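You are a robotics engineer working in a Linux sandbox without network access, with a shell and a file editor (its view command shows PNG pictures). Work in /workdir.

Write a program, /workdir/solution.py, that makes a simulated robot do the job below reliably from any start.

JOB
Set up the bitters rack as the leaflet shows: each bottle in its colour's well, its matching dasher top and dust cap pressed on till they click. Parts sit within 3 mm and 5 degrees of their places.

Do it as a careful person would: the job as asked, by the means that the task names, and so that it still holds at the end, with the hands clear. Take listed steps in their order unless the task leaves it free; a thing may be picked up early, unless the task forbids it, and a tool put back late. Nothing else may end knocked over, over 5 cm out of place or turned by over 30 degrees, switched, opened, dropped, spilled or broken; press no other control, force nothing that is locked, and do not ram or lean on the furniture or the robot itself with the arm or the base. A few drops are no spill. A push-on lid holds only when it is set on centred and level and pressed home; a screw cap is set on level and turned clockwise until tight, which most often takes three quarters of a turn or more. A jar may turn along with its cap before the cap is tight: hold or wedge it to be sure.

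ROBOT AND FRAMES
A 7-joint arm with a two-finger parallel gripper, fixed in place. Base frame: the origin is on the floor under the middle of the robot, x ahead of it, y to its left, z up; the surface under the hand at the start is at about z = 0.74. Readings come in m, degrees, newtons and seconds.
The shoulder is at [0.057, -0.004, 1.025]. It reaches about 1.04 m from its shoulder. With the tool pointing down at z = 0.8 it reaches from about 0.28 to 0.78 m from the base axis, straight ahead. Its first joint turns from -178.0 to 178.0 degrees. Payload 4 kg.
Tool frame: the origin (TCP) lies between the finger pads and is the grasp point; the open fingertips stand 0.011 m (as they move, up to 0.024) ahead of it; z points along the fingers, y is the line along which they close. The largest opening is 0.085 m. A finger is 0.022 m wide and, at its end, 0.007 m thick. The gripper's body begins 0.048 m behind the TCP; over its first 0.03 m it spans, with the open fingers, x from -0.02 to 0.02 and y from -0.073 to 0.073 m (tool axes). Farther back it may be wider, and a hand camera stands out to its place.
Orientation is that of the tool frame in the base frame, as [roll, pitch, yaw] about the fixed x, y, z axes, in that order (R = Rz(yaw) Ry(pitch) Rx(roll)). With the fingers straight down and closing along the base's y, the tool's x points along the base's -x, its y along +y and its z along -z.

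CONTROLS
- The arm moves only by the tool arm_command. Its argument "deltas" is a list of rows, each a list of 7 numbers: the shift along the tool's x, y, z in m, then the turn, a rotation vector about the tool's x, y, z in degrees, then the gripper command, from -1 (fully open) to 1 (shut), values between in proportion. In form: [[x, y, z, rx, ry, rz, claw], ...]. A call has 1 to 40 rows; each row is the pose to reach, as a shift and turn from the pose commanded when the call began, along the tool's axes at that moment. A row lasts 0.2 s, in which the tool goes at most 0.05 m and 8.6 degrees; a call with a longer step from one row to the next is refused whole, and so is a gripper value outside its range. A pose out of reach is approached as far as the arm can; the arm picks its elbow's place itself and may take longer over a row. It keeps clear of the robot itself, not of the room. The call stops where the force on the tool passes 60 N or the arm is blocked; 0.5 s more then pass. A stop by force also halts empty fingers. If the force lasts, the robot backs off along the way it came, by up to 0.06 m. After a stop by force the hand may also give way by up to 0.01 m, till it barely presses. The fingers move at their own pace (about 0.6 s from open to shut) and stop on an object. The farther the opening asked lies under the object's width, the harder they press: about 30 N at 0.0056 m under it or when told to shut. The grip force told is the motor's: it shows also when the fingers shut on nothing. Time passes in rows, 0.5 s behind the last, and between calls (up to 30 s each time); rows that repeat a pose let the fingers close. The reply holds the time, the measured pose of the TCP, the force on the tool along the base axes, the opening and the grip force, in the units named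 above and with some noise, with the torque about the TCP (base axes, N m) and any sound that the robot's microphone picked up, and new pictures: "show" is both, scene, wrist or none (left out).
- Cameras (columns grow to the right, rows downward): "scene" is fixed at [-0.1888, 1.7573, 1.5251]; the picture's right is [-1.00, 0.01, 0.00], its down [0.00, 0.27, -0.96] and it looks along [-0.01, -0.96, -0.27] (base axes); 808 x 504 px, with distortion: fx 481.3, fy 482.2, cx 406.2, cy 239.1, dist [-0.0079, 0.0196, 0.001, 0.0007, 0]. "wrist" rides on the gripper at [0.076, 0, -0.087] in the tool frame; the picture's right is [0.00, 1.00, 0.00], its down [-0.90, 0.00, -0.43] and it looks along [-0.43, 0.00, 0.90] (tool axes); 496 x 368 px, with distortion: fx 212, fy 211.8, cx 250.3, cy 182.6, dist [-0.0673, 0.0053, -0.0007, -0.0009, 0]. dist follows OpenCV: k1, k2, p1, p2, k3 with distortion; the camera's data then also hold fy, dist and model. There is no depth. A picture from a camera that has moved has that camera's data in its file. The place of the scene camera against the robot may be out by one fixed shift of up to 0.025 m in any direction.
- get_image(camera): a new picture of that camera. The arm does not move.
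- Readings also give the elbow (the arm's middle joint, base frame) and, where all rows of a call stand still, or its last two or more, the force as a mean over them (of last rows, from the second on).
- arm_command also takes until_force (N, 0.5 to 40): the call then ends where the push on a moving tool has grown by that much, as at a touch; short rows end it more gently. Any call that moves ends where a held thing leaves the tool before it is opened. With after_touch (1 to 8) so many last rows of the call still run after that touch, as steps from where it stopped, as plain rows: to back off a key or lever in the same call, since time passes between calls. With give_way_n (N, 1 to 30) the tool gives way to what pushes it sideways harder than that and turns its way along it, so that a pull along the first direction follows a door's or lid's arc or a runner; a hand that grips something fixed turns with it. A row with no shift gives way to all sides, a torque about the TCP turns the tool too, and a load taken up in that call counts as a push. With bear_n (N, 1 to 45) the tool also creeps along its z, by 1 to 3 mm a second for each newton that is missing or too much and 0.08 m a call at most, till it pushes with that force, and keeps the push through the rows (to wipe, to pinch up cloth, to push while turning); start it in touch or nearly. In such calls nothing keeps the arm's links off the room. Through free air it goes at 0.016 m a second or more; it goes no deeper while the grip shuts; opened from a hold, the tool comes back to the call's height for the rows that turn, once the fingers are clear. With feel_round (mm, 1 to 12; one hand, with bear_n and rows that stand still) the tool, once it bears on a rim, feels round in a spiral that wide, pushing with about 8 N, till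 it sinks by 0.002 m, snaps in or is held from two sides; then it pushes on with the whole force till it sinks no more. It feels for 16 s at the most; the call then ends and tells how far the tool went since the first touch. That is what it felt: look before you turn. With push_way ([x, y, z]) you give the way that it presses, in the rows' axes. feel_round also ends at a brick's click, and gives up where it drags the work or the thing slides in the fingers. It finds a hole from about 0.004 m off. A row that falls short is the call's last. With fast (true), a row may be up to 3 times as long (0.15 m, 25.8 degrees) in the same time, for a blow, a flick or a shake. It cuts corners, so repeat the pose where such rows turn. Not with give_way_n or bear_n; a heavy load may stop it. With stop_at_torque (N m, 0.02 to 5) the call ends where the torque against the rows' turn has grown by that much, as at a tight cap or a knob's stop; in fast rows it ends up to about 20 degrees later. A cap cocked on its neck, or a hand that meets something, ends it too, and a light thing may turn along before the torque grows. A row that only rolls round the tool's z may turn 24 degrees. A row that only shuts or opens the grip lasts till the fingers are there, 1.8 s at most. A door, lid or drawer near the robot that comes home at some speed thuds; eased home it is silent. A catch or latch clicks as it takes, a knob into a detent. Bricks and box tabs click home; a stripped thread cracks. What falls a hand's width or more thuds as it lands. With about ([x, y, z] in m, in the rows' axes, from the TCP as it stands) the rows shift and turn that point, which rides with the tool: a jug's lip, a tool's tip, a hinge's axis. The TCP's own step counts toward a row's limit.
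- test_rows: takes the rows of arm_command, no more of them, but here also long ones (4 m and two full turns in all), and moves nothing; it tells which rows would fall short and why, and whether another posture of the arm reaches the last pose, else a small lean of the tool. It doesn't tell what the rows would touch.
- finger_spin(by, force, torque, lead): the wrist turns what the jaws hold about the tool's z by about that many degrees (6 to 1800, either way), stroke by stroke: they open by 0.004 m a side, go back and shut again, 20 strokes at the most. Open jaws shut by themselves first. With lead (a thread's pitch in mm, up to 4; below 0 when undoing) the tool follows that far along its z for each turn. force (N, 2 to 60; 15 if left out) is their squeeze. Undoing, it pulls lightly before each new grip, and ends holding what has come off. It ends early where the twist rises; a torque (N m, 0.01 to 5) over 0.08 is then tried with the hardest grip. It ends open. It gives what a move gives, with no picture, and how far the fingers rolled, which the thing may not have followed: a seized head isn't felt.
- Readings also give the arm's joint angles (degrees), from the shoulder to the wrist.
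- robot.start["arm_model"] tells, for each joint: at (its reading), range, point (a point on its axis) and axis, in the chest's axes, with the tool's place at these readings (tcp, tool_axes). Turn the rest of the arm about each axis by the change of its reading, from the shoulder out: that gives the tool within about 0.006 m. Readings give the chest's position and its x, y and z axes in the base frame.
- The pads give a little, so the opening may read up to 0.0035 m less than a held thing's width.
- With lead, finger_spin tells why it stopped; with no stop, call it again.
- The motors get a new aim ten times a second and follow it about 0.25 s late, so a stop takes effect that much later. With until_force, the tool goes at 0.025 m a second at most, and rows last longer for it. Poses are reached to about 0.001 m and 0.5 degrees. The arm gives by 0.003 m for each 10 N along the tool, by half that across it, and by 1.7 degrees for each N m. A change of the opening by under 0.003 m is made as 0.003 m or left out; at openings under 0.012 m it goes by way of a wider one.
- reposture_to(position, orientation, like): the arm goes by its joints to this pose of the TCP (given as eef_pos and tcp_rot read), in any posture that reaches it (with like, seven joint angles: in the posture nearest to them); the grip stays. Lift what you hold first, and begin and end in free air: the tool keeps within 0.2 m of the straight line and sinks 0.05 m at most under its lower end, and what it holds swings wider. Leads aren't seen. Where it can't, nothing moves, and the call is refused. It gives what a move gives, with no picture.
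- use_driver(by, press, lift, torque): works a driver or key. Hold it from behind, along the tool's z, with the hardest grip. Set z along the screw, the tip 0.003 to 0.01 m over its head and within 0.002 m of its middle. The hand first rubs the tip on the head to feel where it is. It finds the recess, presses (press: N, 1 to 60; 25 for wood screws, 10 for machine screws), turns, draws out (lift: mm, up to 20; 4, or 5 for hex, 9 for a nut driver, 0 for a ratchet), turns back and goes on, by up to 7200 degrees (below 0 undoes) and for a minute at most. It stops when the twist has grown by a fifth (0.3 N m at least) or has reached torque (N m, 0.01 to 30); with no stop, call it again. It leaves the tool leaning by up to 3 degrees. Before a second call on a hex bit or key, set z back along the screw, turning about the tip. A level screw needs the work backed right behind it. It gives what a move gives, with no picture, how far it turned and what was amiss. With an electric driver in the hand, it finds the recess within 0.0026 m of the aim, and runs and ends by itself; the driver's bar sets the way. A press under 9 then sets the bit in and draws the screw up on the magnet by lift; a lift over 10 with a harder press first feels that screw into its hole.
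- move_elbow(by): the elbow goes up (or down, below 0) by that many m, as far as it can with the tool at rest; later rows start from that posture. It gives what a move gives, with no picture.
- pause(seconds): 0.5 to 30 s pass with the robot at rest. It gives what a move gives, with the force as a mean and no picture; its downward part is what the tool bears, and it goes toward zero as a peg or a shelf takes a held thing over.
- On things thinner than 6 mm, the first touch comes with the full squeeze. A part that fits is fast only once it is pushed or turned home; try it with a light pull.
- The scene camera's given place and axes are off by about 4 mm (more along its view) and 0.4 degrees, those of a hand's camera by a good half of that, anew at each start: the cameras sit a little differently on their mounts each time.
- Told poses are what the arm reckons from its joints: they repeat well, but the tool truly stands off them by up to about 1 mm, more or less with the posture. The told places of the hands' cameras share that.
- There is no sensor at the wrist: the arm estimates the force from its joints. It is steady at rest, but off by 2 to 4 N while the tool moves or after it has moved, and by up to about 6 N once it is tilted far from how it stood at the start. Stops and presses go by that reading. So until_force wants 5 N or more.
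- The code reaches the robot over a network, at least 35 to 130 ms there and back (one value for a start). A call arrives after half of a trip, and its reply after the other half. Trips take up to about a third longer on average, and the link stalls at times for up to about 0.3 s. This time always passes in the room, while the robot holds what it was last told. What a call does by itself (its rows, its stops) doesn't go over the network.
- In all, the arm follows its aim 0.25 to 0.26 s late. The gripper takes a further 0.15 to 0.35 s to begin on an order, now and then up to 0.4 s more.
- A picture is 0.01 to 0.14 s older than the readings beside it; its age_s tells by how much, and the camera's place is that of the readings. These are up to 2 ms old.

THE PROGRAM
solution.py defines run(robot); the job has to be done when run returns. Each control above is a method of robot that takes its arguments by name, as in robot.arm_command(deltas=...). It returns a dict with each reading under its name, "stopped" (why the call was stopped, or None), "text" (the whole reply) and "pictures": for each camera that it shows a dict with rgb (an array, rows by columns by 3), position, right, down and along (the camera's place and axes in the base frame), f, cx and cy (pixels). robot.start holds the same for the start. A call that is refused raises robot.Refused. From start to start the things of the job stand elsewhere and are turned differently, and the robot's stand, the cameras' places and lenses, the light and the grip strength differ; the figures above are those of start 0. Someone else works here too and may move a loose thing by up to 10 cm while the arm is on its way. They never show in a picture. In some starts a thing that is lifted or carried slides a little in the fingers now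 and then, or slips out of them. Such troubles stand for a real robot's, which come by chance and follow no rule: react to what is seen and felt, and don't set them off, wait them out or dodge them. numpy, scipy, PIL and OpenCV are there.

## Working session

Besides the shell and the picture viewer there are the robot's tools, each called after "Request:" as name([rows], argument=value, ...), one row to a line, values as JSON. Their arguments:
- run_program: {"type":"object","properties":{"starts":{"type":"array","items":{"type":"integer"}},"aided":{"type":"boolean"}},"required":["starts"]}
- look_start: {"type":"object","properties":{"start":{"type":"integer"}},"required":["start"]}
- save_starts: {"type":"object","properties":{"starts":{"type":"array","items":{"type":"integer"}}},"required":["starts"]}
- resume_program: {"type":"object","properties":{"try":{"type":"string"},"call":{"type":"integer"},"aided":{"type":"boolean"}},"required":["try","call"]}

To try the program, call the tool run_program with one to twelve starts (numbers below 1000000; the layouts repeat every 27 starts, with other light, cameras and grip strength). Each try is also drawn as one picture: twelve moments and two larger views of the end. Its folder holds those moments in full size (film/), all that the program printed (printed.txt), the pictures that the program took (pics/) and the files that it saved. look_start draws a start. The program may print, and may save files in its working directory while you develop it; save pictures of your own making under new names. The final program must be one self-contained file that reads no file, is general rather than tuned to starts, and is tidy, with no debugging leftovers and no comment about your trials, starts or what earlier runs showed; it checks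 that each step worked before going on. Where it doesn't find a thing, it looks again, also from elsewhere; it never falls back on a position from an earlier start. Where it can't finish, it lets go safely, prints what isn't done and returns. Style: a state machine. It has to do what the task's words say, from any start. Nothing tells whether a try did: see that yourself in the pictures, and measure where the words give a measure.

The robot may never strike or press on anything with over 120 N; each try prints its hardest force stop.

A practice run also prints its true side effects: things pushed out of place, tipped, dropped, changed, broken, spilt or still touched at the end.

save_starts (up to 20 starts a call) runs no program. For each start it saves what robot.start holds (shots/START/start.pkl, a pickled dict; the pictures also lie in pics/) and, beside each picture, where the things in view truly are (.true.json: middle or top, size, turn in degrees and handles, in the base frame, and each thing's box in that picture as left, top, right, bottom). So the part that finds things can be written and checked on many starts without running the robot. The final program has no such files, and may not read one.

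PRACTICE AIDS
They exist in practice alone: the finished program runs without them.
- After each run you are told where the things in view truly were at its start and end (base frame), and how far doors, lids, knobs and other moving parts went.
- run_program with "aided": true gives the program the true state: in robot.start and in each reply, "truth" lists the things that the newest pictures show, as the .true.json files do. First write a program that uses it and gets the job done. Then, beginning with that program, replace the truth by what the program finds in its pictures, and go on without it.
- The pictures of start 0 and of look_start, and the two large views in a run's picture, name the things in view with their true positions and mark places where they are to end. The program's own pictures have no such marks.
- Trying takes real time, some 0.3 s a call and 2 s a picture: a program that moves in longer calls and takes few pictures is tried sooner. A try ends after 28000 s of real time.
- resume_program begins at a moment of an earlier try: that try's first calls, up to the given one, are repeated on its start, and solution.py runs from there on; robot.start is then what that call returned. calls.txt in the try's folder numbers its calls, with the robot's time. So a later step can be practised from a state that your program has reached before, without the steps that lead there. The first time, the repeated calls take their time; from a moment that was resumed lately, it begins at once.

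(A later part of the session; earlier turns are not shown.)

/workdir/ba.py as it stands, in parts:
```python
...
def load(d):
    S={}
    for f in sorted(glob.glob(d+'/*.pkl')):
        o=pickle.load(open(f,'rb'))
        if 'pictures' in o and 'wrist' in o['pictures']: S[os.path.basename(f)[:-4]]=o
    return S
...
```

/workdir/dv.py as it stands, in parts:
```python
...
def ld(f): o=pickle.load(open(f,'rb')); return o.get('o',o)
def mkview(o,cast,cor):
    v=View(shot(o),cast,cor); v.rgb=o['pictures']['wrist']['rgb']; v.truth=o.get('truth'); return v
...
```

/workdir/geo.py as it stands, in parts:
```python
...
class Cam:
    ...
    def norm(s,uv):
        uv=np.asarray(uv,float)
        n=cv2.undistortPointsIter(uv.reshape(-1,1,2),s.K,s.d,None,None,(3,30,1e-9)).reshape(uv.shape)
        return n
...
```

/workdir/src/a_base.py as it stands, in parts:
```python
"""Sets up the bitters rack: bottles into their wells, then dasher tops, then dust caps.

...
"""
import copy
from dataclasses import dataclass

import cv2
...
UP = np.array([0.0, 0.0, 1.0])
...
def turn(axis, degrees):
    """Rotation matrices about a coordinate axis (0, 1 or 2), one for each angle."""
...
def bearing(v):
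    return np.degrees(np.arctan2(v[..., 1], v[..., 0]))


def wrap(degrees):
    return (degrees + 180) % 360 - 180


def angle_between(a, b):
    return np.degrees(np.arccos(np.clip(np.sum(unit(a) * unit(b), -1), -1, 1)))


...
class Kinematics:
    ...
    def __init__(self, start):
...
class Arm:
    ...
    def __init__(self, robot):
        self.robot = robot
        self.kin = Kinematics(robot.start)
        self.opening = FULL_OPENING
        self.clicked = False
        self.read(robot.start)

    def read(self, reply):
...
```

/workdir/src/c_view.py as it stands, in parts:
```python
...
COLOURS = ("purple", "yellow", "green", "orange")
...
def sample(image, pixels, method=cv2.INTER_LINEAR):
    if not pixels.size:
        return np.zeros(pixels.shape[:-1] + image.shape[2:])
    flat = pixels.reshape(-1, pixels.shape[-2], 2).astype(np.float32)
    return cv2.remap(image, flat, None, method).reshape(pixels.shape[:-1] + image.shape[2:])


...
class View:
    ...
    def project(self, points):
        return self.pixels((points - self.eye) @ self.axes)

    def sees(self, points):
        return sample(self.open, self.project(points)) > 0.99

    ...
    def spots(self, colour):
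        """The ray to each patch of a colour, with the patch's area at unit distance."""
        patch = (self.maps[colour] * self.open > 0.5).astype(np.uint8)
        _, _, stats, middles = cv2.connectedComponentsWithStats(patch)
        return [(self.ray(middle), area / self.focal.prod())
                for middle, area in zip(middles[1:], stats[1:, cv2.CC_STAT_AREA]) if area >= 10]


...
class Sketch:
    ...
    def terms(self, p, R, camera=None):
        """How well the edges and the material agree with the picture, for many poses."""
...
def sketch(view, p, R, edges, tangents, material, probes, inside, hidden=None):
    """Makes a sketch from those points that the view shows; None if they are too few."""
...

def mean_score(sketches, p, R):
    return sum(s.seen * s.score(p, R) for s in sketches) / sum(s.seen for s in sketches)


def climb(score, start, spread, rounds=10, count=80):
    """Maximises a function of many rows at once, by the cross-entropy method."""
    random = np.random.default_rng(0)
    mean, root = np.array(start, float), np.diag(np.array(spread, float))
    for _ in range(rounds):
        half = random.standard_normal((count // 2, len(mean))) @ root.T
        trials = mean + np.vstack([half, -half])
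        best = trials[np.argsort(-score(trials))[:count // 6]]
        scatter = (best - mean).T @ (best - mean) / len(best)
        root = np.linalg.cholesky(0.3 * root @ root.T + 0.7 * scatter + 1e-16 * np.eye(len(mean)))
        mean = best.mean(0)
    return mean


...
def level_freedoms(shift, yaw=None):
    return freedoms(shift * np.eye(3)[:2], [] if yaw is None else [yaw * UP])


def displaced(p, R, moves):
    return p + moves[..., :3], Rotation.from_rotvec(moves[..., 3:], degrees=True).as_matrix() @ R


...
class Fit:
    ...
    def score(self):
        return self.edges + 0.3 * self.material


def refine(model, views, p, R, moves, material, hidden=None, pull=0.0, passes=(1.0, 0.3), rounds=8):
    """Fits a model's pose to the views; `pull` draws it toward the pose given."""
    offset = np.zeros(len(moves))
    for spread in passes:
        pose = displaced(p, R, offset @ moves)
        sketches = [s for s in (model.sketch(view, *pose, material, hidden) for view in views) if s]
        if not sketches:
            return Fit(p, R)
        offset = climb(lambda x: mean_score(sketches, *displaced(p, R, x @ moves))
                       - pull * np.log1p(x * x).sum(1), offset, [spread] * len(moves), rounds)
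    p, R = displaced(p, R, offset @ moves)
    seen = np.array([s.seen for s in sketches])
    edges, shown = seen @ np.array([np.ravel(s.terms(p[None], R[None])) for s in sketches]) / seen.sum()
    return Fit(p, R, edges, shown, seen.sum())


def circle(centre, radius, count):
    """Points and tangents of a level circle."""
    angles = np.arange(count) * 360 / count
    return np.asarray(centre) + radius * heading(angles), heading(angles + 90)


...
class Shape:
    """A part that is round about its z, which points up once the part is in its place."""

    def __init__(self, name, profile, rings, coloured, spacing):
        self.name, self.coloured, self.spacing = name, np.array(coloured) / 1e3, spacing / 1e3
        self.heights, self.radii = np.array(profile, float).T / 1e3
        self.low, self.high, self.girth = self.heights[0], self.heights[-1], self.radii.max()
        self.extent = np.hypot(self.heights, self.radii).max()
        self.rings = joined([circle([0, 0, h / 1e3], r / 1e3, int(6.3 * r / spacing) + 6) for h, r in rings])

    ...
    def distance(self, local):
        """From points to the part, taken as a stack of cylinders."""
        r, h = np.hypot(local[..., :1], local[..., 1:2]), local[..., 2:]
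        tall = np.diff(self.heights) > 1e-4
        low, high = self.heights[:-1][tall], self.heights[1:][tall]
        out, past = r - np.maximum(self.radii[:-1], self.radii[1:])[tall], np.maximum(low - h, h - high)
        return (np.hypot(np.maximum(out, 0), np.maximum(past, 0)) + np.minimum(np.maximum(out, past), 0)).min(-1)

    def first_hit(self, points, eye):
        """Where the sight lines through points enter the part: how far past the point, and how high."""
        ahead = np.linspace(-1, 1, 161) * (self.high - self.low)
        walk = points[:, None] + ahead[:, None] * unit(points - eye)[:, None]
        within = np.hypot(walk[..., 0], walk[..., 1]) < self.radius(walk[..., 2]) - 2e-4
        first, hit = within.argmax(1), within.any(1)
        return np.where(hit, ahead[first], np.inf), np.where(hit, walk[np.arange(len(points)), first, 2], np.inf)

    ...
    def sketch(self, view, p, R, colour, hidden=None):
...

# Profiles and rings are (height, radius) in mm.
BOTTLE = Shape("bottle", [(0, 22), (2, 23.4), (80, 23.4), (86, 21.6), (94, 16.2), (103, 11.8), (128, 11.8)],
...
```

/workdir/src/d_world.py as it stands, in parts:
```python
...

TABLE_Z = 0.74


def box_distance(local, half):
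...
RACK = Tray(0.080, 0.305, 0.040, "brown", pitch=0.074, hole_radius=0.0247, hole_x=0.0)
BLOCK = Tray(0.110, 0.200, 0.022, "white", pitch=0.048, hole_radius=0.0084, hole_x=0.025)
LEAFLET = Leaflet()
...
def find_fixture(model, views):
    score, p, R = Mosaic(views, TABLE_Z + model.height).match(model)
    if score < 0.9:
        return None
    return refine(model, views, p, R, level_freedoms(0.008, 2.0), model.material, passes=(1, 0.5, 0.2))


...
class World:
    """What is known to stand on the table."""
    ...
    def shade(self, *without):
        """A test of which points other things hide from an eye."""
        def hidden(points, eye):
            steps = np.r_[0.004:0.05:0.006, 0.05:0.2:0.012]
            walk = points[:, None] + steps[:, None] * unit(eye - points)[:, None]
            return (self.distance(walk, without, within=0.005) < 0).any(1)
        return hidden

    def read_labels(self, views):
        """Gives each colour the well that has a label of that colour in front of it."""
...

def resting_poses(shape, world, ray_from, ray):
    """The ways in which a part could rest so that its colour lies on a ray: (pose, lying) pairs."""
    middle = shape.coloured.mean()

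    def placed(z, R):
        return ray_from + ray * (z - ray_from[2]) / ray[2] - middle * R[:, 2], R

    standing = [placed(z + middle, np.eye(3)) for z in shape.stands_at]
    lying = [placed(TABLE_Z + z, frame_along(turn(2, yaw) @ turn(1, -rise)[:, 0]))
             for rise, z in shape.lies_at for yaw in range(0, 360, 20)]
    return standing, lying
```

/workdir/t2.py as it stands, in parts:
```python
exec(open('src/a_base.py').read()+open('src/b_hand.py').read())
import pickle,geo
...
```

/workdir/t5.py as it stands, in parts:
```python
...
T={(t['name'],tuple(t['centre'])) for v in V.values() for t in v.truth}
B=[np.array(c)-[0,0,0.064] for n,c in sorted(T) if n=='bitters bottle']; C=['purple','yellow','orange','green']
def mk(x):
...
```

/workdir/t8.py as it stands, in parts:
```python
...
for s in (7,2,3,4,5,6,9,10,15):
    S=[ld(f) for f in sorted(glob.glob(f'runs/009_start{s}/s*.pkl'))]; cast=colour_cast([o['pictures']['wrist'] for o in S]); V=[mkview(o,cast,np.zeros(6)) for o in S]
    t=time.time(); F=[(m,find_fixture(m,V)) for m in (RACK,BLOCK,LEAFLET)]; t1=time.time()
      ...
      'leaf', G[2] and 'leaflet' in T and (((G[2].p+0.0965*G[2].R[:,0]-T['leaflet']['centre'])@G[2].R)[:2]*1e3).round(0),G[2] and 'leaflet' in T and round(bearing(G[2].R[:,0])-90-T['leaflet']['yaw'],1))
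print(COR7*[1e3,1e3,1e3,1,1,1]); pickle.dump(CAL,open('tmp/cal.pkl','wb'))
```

```bash
cd /workdir && python - <<'EOF'
s=open('src/c_view.py').read()
s=s.replace('''def displaced(p, R, moves):
    return p + moves[..., :3], Rotation.from_rotvec(moves[..., 3:], degrees=True).as_matrix() @ R
''','''def displaced(p, R, moves, pivot=None):
    spin = Rotation.from_rotvec(moves[..., 3:], degrees=True).as_matrix()
    pivot = p if pivot is None else pivot
    return pivot + spin @ (p - pivot) + moves[..., :3], spin @ R
''')
a=s.index('def refine('); b=s.index('def circle(')
s=s[:a]+'''def refine(model, views, p, R, moves, material, hidden=None, pivot=None, pull=0.0, passes=(1.0, 0.3), rounds=8):
    """Fits a model's pose to the views; `pull` draws it toward the pose given."""
    def pose(x):
        return displaced(p, R, x @ moves, pivot)

    offset = np.zeros(len(moves))
    for spread in passes:
        sketches = [s for s in (model.sketch(view, *pose(offset), material, hidden) for view in views) if s]
        if not sketches:
            return Fit(p, R)
        seen = np.array([s.seen for s in sketches])

        def score(x):
            poses = pose(x)
            return seen @ [s.score(*poses) for s in sketches] / seen.sum() - pull * np.log1p(x * x).sum(1)

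        offset = climb(score, offset, [spread] * len(moves), rounds, 30 * len(moves))
    edges, shown = seen @ [np.ravel(s.terms(*pose(offset[None]))) for s in sketches] / seen.sum()
    return Fit(*pose(offset), edges, shown, seen.sum())


'''+s[b:]
a=s.index('def mean_score('); b=s.index('def climb(')
s=s[:a]+s[b:]
s=s.replace('''        return self.edges + 0.3 * self.material

''','''        return self.edges + 0.3 * self.material

    @property
    def good(self):
        return self.edges > 0.25 and self.material > 0.4

''')
s=s.replace('''    def __init__(self, name, profile, rings, coloured, spacing):
        self.name, self.coloured, self.spacing = name, np.array(coloured) / 1e3, spacing / 1e3
''','''    def __init__(self, name, profile, rings, coloured, spacing, rests):
        self.name, self.coloured, self.spacing = name, np.array(coloured) / 1e3, spacing / 1e3
        self.rests = [(rise, height / 1e3) for rise, height in rests]
''')
s=s.replace("ahead = np.linspace(-1, 1, 161) * (self.high - self.low)","ahead = np.linspace(-1, 0.6, 100) ** 3 * 0.6 * (self.high - self.low) + np.linspace(-1, 0.6, 100) * 0.4 * (self.high - self.low)")
a=s.index('# Profiles and rings')
s=s[:a]+'''# Profiles and rings are (height, radius) in mm. Rests are the ways in which a part stays on a level
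# surface: the rise of its axis in degrees, and the height of its colour's middle in mm.
BOTTLE = Shape("bottle", [(0, 22), (2, 23.4), (80, 23.4), (86, 21.6), (94, 16.2), (103, 11.8), (128, 11.8)],
               rings=[(9, 23.4), (80, 23.4), (127.7, 11.9), (127.7, 7.8)], coloured=(9, 80), spacing=3.5,
               rests=[(90, 44.5), (0, 23.4)])
TOP = Shape("dasher top", [(-22, 6), (-18, 7.5), (-6.01, 7.5), (-6, 13), (6, 13), (6.01, 4), (20, 4), (30, 2.5)],
            rings=[(-22, 6), (-6, 7.5), (-6, 13), (6, 13), (6, 4), (30, 2.5)], coloured=(-6, 6), spacing=1.8,
            rests=[(0, 13), (24, 14.3), (-23, 14.3)])
CAP = Shape("dust cap", [(0, 8), (26, 8), (28.5, 6.5), (30, 3)],
            rings=[(0, 8), (0, 5), (27, 7.5)], coloured=(0, 30), spacing=1.8, rests=[(90, 15), (0, 8)])
'''
open('src/c_view.py','w').write(s)
s=open('src/d_world.py').read()
a=s.index('\n\ndef resting_poses')
s=s[:a]+'''
    def floor(self, p):
        """The height of the level surface under a point."""
        for tray in (RACK, BLOCK):
            if tray in self.fixtures:
                fit = self.fixtures[tray]
                local = (p - fit.p) @ fit.R
                if tray is RACK and np.hypot(*(local - tray.holes)[:, :2].T).min() < 0.015:
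                    return WELL_FLOOR_Z
                if np.all(np.abs(local[:2]) < tray.half[:2]):
                    return TABLE_Z + tray.height
        return TABLE_Z

    def explains(self, part, eye, ray):
        """Tells whether a patch of the part's colour belongs to some other known thing."""
        walk = eye + np.linspace(0, 1, 150)[:, None] * ray * (TABLE_Z - eye[2]) / ray[2]
        for other in self.parts.values():
            if other is not part and other.colour == part.colour and other.p is not None:
                if other.shape.distance((walk - other.p) @ other.R).min() < 0.002:
                    return True
        leaflet = self.fixtures.get(LEAFLET)
        return leaflet is not None and LEAFLET.distance((walk - leaflet.p) @ leaflet.R).min() < 0

    def places(self, part, views):
        """Points at which the views agree on the part's colour, the likeliest first."""
        shape, found = part.shape, []
        full = 2 * shape.girth * max(np.ptp(shape.coloured), 1.6 * shape.girth)
        levels = (TABLE_Z, WELL_FLOOR_Z, TABLE_Z + BLOCK.height, TABLE_Z + RACK.height)
        for view in views:
            for ray, area in view.spots(part.colour):
                if ray[2] > -0.2 or self.explains(part, view.eye, ray):
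                    continue
                for level, (_, height) in itertools.product(levels, shape.rests[:2]):
                    depth = (level + height - view.eye[2]) / ray[2]
                    point = view.eye + depth * ray
                    if 0.1 < area * depth ** 2 / np.linalg.norm(ray) / full < 1.8 and self.floor(point) == level:
                        found.append(point)
        if not found:
            return []
        points, hidden = np.array(found), self.shade(part, RACK)
        points = points[self.distance(points, [part]) > 0.003] if part.shape is not BOTTLE else points
        seen = np.array([view.sees(points) & ~hidden(points, view.eye) for view in views])
        shown = np.array([sample(view.maps[part.colour], view.project(points)) for view in views])
        agreement = (shown * seen).sum(0) / (seen.sum(0) + 0.5)
        chosen = []
        for i in np.argsort(-agreement):
            if agreement[i] > 0.2 and all(np.linalg.norm(points[i] - p) > 1.5 * shape.girth for p in chosen):
                chosen.append(points[i])
        return chosen[:4]

    def fit_at(self, part, point, views):
        """The resting pose near a point that fits the views best."""
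        shape, hidden, floor = part.shape, self.shade(part), self.floor(point)

        def quality(view):
            shown = sample(view.maps[part.colour] * view.open, view.project(point[None]))[0]
            return (0.1 + shown) / np.linalg.norm(view.eye - point)

        views = sorted(views, key=quality, reverse=True)[:3]
        fits = []
        for rise, height in shape.rests:
            middle = np.r_[point[:2], floor + height]
            for yaw in [0] if rise == 90 else range(0, 360, 20):
                R = turn(2, yaw) @ turn(1, 90 - rise)
                fits.append(refine(shape, views[:2], middle - shape.coloured.mean() * R[:, 2], R,
                                   level_freedoms(0.3 * shape.girth, None if rise == 90 else 7), part.colour,
                                   pivot=middle, passes=(1.0,), rounds=6 if rise == 90 else 3))
            if rise == 90 and fits[0].score > 0.68:
                break
        fits = [refine(shape, views, fit.p, fit.R, level_freedoms(0.002, None if fit.R[2, 2] > 0.99 else 3),
                       part.colour, hidden) for fit in sorted(fits, key=lambda fit: -fit.score)[:3]]
        return max(fits, key=lambda fit: fit.score)

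    def find(self, part, views):
        """Looks for a loose part all over the views."""
        part.p = None
        best = None
        for point in self.places(part, views):
            fit = self.fit_at(part, point, views)
            if fit.good and (best is None or fit.score > best.score):
                best = fit
            if best and best.score > 0.6:
                break
        if best:
            part.p, part.R = best.p, best.R
        return best
'''
s=s.replace("TABLE_Z = 0.74\n","TABLE_Z = 0.74\nWELL_FLOOR_Z = 0.75\n")
open('src/d_world.py','w').write(s)
s=open('src/a_base.py').read()
s=s.replace("import copy\n","import copy\nimport itertools\n")
open('src/a_base.py','w').write(s)
EOF
cat > t11.py <<'EOF'
from dv import *
CAL=pickle.load(open('tmp/cal.pkl','rb')); NM={BOTTLE:('bitters bottle',0.064),TOP:('dasher top',0.004),CAP:('dust cap',0.015)}
for s in map(int,sys.argv[1:]):
    S=[ld(f) for f in sorted(glob.glob(f'runs/009_start{s}/s*.pkl'))]; V=[mkview(o,*CAL[s]) for o in S]
    W=World(); W.fixtures={m:f for m in (RACK,BLOCK,LEAFLET) if (f:=find_fixture(m,V))}; W.read_labels(V); T=[t for o in S for t in o['truth']]; out=[]; t0=time.time()
    for sh in (BOTTLE,CAP,TOP):
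        for c in COLOURS:
            pt=W.parts[sh,c]; f=W.find(pt,V)
            if not f: out.append(f'{sh.name[-3:]}{c[0]} NONE'); continue
            cen=f.p+NM[sh][1]*f.R[:,2]; t=min([t for t in T if t['name']==NM[sh][0]],key=lambda t:np.linalg.norm(cen-t['centre']))
            out.append(f"{sh.name[-3:]}{c[0]} {np.linalg.norm(cen-t['centre'])*1e3:.1f}"+(f"/{wrap(bearing(f.R[:,2])-t['yaw']-180):.0f}/{angle_between(f.R[:,2],UP)-t['tilt']:.0f}" if sh is TOP else '')+f" ({f.edges:.2f},{f.material:.2f})")
    print(s,round(time.time()-t0),' '.join(out))
    pickle.dump(({k:(f.p,f.R) for k,f in zip([(RACK,BLOCK,LEAFLET).index(m) for m in W.fixtures],W.fixtures.values())},W.wells,[(p.p,p.R) for p in W.parts.values()]),open(f'tmp/world{s}.pkl','wb'))
EOF
python t11.py 7 2 3 4 5 > tmp/o1 & python t11.py 6 9 10 15; wait; cat tmp/o1
```

```text
6 23 tlep 2.5 (0.67,0.89) tley 2.2 (0.63,0.97) tleg 1.9 (0.64,0.81) tleo 0.9 (0.64,0.97) capp 1.1 (0.69,0.81) capy 1.8 (0.61,0.78) capg 2.0 (0.70,0.91) capo 212.1 (0.45,0.70) topp 1.1/-0/0 (0.48,0.85) topy 0.6/-89/0 (0.47,0.81) topg 1.6/-0/0 (0.45,0.79) topo NONE
9 25 tlep 1.0 (0.61,0.80) tley 0.2 (0.59,0.95) tleg 2.4 (0.61,0.83) tleo 0.4 (0.63,0.89) capp 0.4 (0.63,0.76) capy 1.4 (0.56,0.75) capg 1.3 (0.62,0.87) capo 1.6 (0.62,0.46) topp 1.0/2/0 (0.46,0.78) topy 1.0/-2/0 (0.43,0.82) topg 0.5/-0/0 (0.44,0.70) topo 0.3/2/0 (0.40,0.85)
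10 31 tlep 0.9 (0.60,0.82) tley 2.1 (0.51,0.98) tleg 1.8 (0.58,0.71) tleo 1.6 (0.58,0.98) capp 0.8 (0.61,0.80) capy 1.8 (0.52,0.70) capg 0.9 (0.57,0.88) capo 0.7 (0.55,0.55) topp 0.6/2/0 (0.36,0.79) topy 0.2/-2/0 (0.36,0.79) topg 1.7/2/0 (0.35,0.74) topo 0.8/-0/0 (0.40,0.83)
15 19 tlep 0.8 (0.64,0.74) tley 1.7 (0.59,0.95) tleg 1.7 (0.65,0.91) tleo 1.4 (0.61,0.96) capp 1.1 (0.69,0.94) capy 1.5 (0.60,0.86) capg 75.3 (0.45,0.72) capo 188.2 (0.43,0.77) topp 0.7/-1/0 (0.45,0.79) topy 1.3/-1/0 (0.45,0.81) topg 167.7/90/23 (0.33,0.91) topo 120.4/81/23 (0.28,0.56)
7 28 tlep 2.6 (0.61,0.58) tley 0.5 (0.59,0.86) tleg 1.0 (0.62,0.85) tleo 0.7 (0.63,0.97) capp 1.9 (0.65,0.89) capy 100.5 (0.43,0.75) capg 115.0 (0.43,0.64) capo 1.7 (0.63,0.57) topp 1.0/-1/0 (0.43,0.75) topy 953.2/-151/0 (0.55,0.81) topg 185.1/-43/0 (0.30,0.70) topo 1.0/-0/0 (0.45,0.82)
2 25 tlep 0.9 (0.59,0.77) tley 1.8 (0.62,0.97) tleg 1.3 (0.66,0.92) tleo 2.3 (0.60,0.99) capp 1.1 (0.69,0.84) capy 1.9 (0.61,0.78) capg 152.5 (0.40,0.66) capo 1.8 (0.66,0.60) topp 2.1/0/0 (0.44,0.81) topy 1.7/0/0 (0.49,0.91) topg NONE topo 1.6/-27/-1 (0.42,0.82)
3 22 tlep 1.4 (0.60,0.84) tley 0.9 (0.62,0.91) tleg 0.4 (0.61,0.72) tleo 1.3 (0.61,0.96) capp 115.7 (0.42,0.63) capy 1.9 (0.54,0.81) capg 1.4 (0.64,0.90) capo 215.2 (0.38,0.75) topp NONE topy 1.4/2/0 (0.39,0.86) topg 1.9/1/0 (0.42,0.60) topo NONE
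4 23 tlep 0.7 (0.57,0.83) tley 1.2 (0.59,0.95) tleg 1.5 (0.61,0.87) tleo 1.2 (0.59,0.93) capp 0.5 (0.62,0.84) capy 1.5 (0.54,0.81) capg 1.7 (0.60,0.93) capo 2.3 (0.63,0.61) topp 0.8/5/0 (0.37,0.87) topy 2.1/0/0 (0.46,0.86) topg 0.6/3/0 (0.40,0.79) topo 1.0/27/-1 (0.42,0.84)
5 22 tlep 1.6 (0.60,0.73) tley 0.7 (0.58,0.94) tleg 1.8 (0.61,0.83) tleo 1.4 (0.59,0.97) capp 1.4 (0.61,0.83) capy 1.9 (0.51,0.77) capg 1.6 (0.62,0.91) capo 1.8 (0.59,0.54) topp 1.2/-0/0 (0.37,0.82) topy 2.6/4/0 (0.37,0.87) topg 1.5/0/0 (0.41,0.67) topo 0.8/-2/0 (0.35,0.78)
```

```bash
cd /workdir; ls; ls src; wc -l src/*; cat src/a_base.py
```

```text
an7.py
ba.py
ba2.py
dv.py
e1.py
e2.py
e3.py
e4.py
e5.py
e6.py
e7.py
e8.py
explib.py
fit0.py
geo.py
lay.py
lay2.py
pics
runs
shots
show.py
showp.py
solution.py
src
start0
t1.py
t10.py
t11.py
t2.py
t3.py
t4.py
t5.py
t6.py
t7.py
t8.py
t9.py
tmp
a_base.py
b_hand.py
c_view.py
d_world.py
  178 src/a_base.py
   36 src/b_hand.py
  319 src/c_view.py
  305 src/d_world.py
  838 total
"""Sets up the bitters rack: bottles into their wells, then dasher tops, then dust caps.

Everything is found with the wrist camera, by fitting outlines of the known parts to its
pictures. Grasps and paths are checked against a model of what was found.
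"""
import copy
import itertools
from dataclasses import dataclass

import cv2
import numpy as np
from scipy.optimize import linear_sum_assignment
from scipy.spatial.transform import Rotation

# ---------------------------------------------------------------------------- geometry

UP = np.array([0.0, 0.0, 1.0])


def unit(v):
    v = np.asarray(v, float)
    return v / (np.linalg.norm(v, axis=-1, keepdims=True) + 1e-12)


def turn(axis, degrees):
    """Rotation matrices about a coordinate axis (0, 1 or 2), one for each angle."""
    a = np.radians(np.asarray(degrees, float))
    i, j = (axis + 1) % 3, (axis + 2) % 3
    R = np.zeros(a.shape + (3, 3))
    R[..., axis, axis] = 1
    R[..., i, i] = R[..., j, j] = np.cos(a)
    R[..., j, i] = np.sin(a)
    R[..., i, j] = -np.sin(a)
    return R


def heading(degrees):
    """Level unit vectors."""
    return turn(2, degrees)[..., 0]


def bearing(v):
    return np.degrees(np.arctan2(v[..., 1], v[..., 0]))


def wrap(degrees):
    return (degrees + 180) % 360 - 180


def angle_between(a, b):
    return np.degrees(np.arccos(np.clip(np.sum(unit(a) * unit(b), -1), -1, 1)))


def frame_along(axis, toward=(1.0, 0.013, 0.007)):
    """A rotation whose z is the axis and whose x lies on the side of `toward`."""
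    z = unit(axis)
    y = unit(np.cross(z, toward))
    return np.stack([np.cross(y, z), y, z], -1)


def tool_frame(yaw, lean):
    """Fingers down, then swung by `lean` toward `yaw`, the side on which the camera is."""
    return turn(2, yaw) @ turn(1, -np.asarray(lean)) @ np.diag([1.0, -1.0, -1.0])


def transposed(R):
    return np.swapaxes(R, -1, -2)


def rotated(R, v):
    return (R @ np.asarray(v, float)[..., None])[..., 0]


def rotation_vector(R):
    return Rotation.from_matrix(R).as_rotvec(degrees=True)


# ---------------------------------------------------------------------------- the arm

FULL_OPENING = 0.085


class Kinematics:
    """The arm as three links with a spherical wrist; solved with the elbow on top."""

    def __init__(self, start):
        model = start["arm_model"]
        points, axes = np.array(model["point"]), np.array(model["axis"])
        self.shoulder = np.array(start["chest position"]) + [*points[0, :2], points[1, 2]]
        self.upper = abs((points[3] - points[1]) @ axes[2])
        self.fore = abs((points[5] - points[3]) @ axes[4])
        self.hand = abs((np.array(model["tcp"]) - points[5]) @ axes[6])
        self.low, self.high = np.array(model["range"]).T
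        self.low[1] = -6.0  # farther back the elbow meets the robot's mast

    def forward(self, q):
        """Returns the TCP, the tool's axes, the elbow and the wrist."""
        R = turn(2, q[..., 0]) @ turn(1, q[..., 1])
        elbow = self.shoulder + self.upper * R[..., 2]
        R = R @ turn(2, -q[..., 2]) @ turn(1, q[..., 3])
        wrist = elbow + self.fore * R[..., 2]
        R = R @ turn(2, -q[..., 4]) @ turn(1, q[..., 5]) @ turn(2, 180 - q[..., 6])
        return wrist + self.hand * R[..., 2], R, elbow, wrist

    def inverse(self, p, R):
        """Returns joint angles for each pose, and how many degrees they keep from a limit."""
        d = p - self.hand * R[..., 2] - self.shoulder
        span = np.linalg.norm(d, axis=-1)
        cosine = (span ** 2 - self.upper ** 2 - self.fore ** 2) / (2 * self.upper * self.fore)
        bend = np.arccos(np.clip(cosine, -1, 1))
        inner = np.arctan2(self.fore * np.sin(bend), self.upper + self.fore * np.cos(bend))
        q1, q2, q4 = bearing(d), angle_between(d, UP) - np.degrees(inner), np.degrees(bend)
        W = transposed(turn(2, q1) @ turn(1, q2 + q4)) @ R
        q5, q6 = -bearing(W[..., 2]), angle_between(W[..., 2], UP)
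        flip = np.abs(q5) > 90
        q5, q6 = np.where(flip, wrap(q5 + 180), q5), np.where(flip, -q6, q6)
        rest = transposed(turn(2, -q5) @ turn(1, q6)) @ W
        q = np.stack([q1, q2, 0 * q1, q4, q5, q6, wrap(180 - bearing(rest[..., 0]))], -1)
        slack = np.minimum(q - self.low, self.high - q).min(-1)
        return q, np.minimum(slack, q4 - 12)

    def radial(self, p):
        """The level direction from the shoulder to p."""
        return unit((p - self.shoulder) * [1, 1, 0])


class Arm:
    """Moves of the tool in the base frame, with the newest readings."""

    def __init__(self, robot):
        self.robot = robot
        self.kin = Kinematics(robot.start)
        self.opening = FULL_OPENING
        self.clicked = False
        self.read(robot.start)

    def read(self, reply):
        self.reply = reply
        self.p = np.array(reply["eef_pos"], float)
        self.R = Rotation.from_euler("xyz", reply["tcp_rot"], degrees=True).as_matrix()
        self.q = np.array(reply["joint angles"], float)
        self.force = np.array(reply.get("mean force", reply["wrist_force"]), float)
        self.width = reply["width"]
        self.stopped = reply.get("stopped")
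        self.clicked |= "snap" in str(reply.get("heard"))

    def send(self, steps, **options):
        """Runs rows of shift and turn in the tool's axes, at the present opening."""
        claw = float(np.clip(1 - 2 * self.opening / FULL_OPENING, -1, 1))
        rows = [[*map(float, step), claw] for step in steps]
        self.read(self.robot.arm_command(deltas=rows, **options))

    def follow(self, points, frames, rest=1, **options):
        """Goes through closely spaced poses in free air."""
        for first in range(0, len(points), 36):
            part = slice(first, first + 36)
            steps = np.c_[(points[part] - self.p) @ self.R, rotation_vector(self.R.T @ frames[part])]
            self.send([*steps, *[steps[-1]] * rest], **options)
            if self.stopped:
                return

    def line(self, p, R=None, pace=0.04, rest=1, **options):
        """Goes straight to a pose."""
        spin = np.zeros(3) if R is None else rotation_vector(self.R.T @ R)
        count = int(max(np.linalg.norm(p - self.p) / pace, np.linalg.norm(spin) / 7)) + 1
        share = np.linspace(0, 1, count + 1)[1:, None]
        frames = self.R @ Rotation.from_rotvec(share * spin, degrees=True).as_matrix()
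        self.follow(self.p + share * (p - self.p), frames, rest, **options)

    def swing(self, p, R, q):
        """Goes to a pose by the joints; tells whether the robot took the order."""
        angles = Rotation.from_matrix(R).as_euler("xyz", degrees=True)
        try:
            self.read(self.robot.reposture_to(
                position=p.tolist(), orientation=angles.tolist(), like=q.tolist()))
        except self.robot.Refused:
            return False
        return True
```

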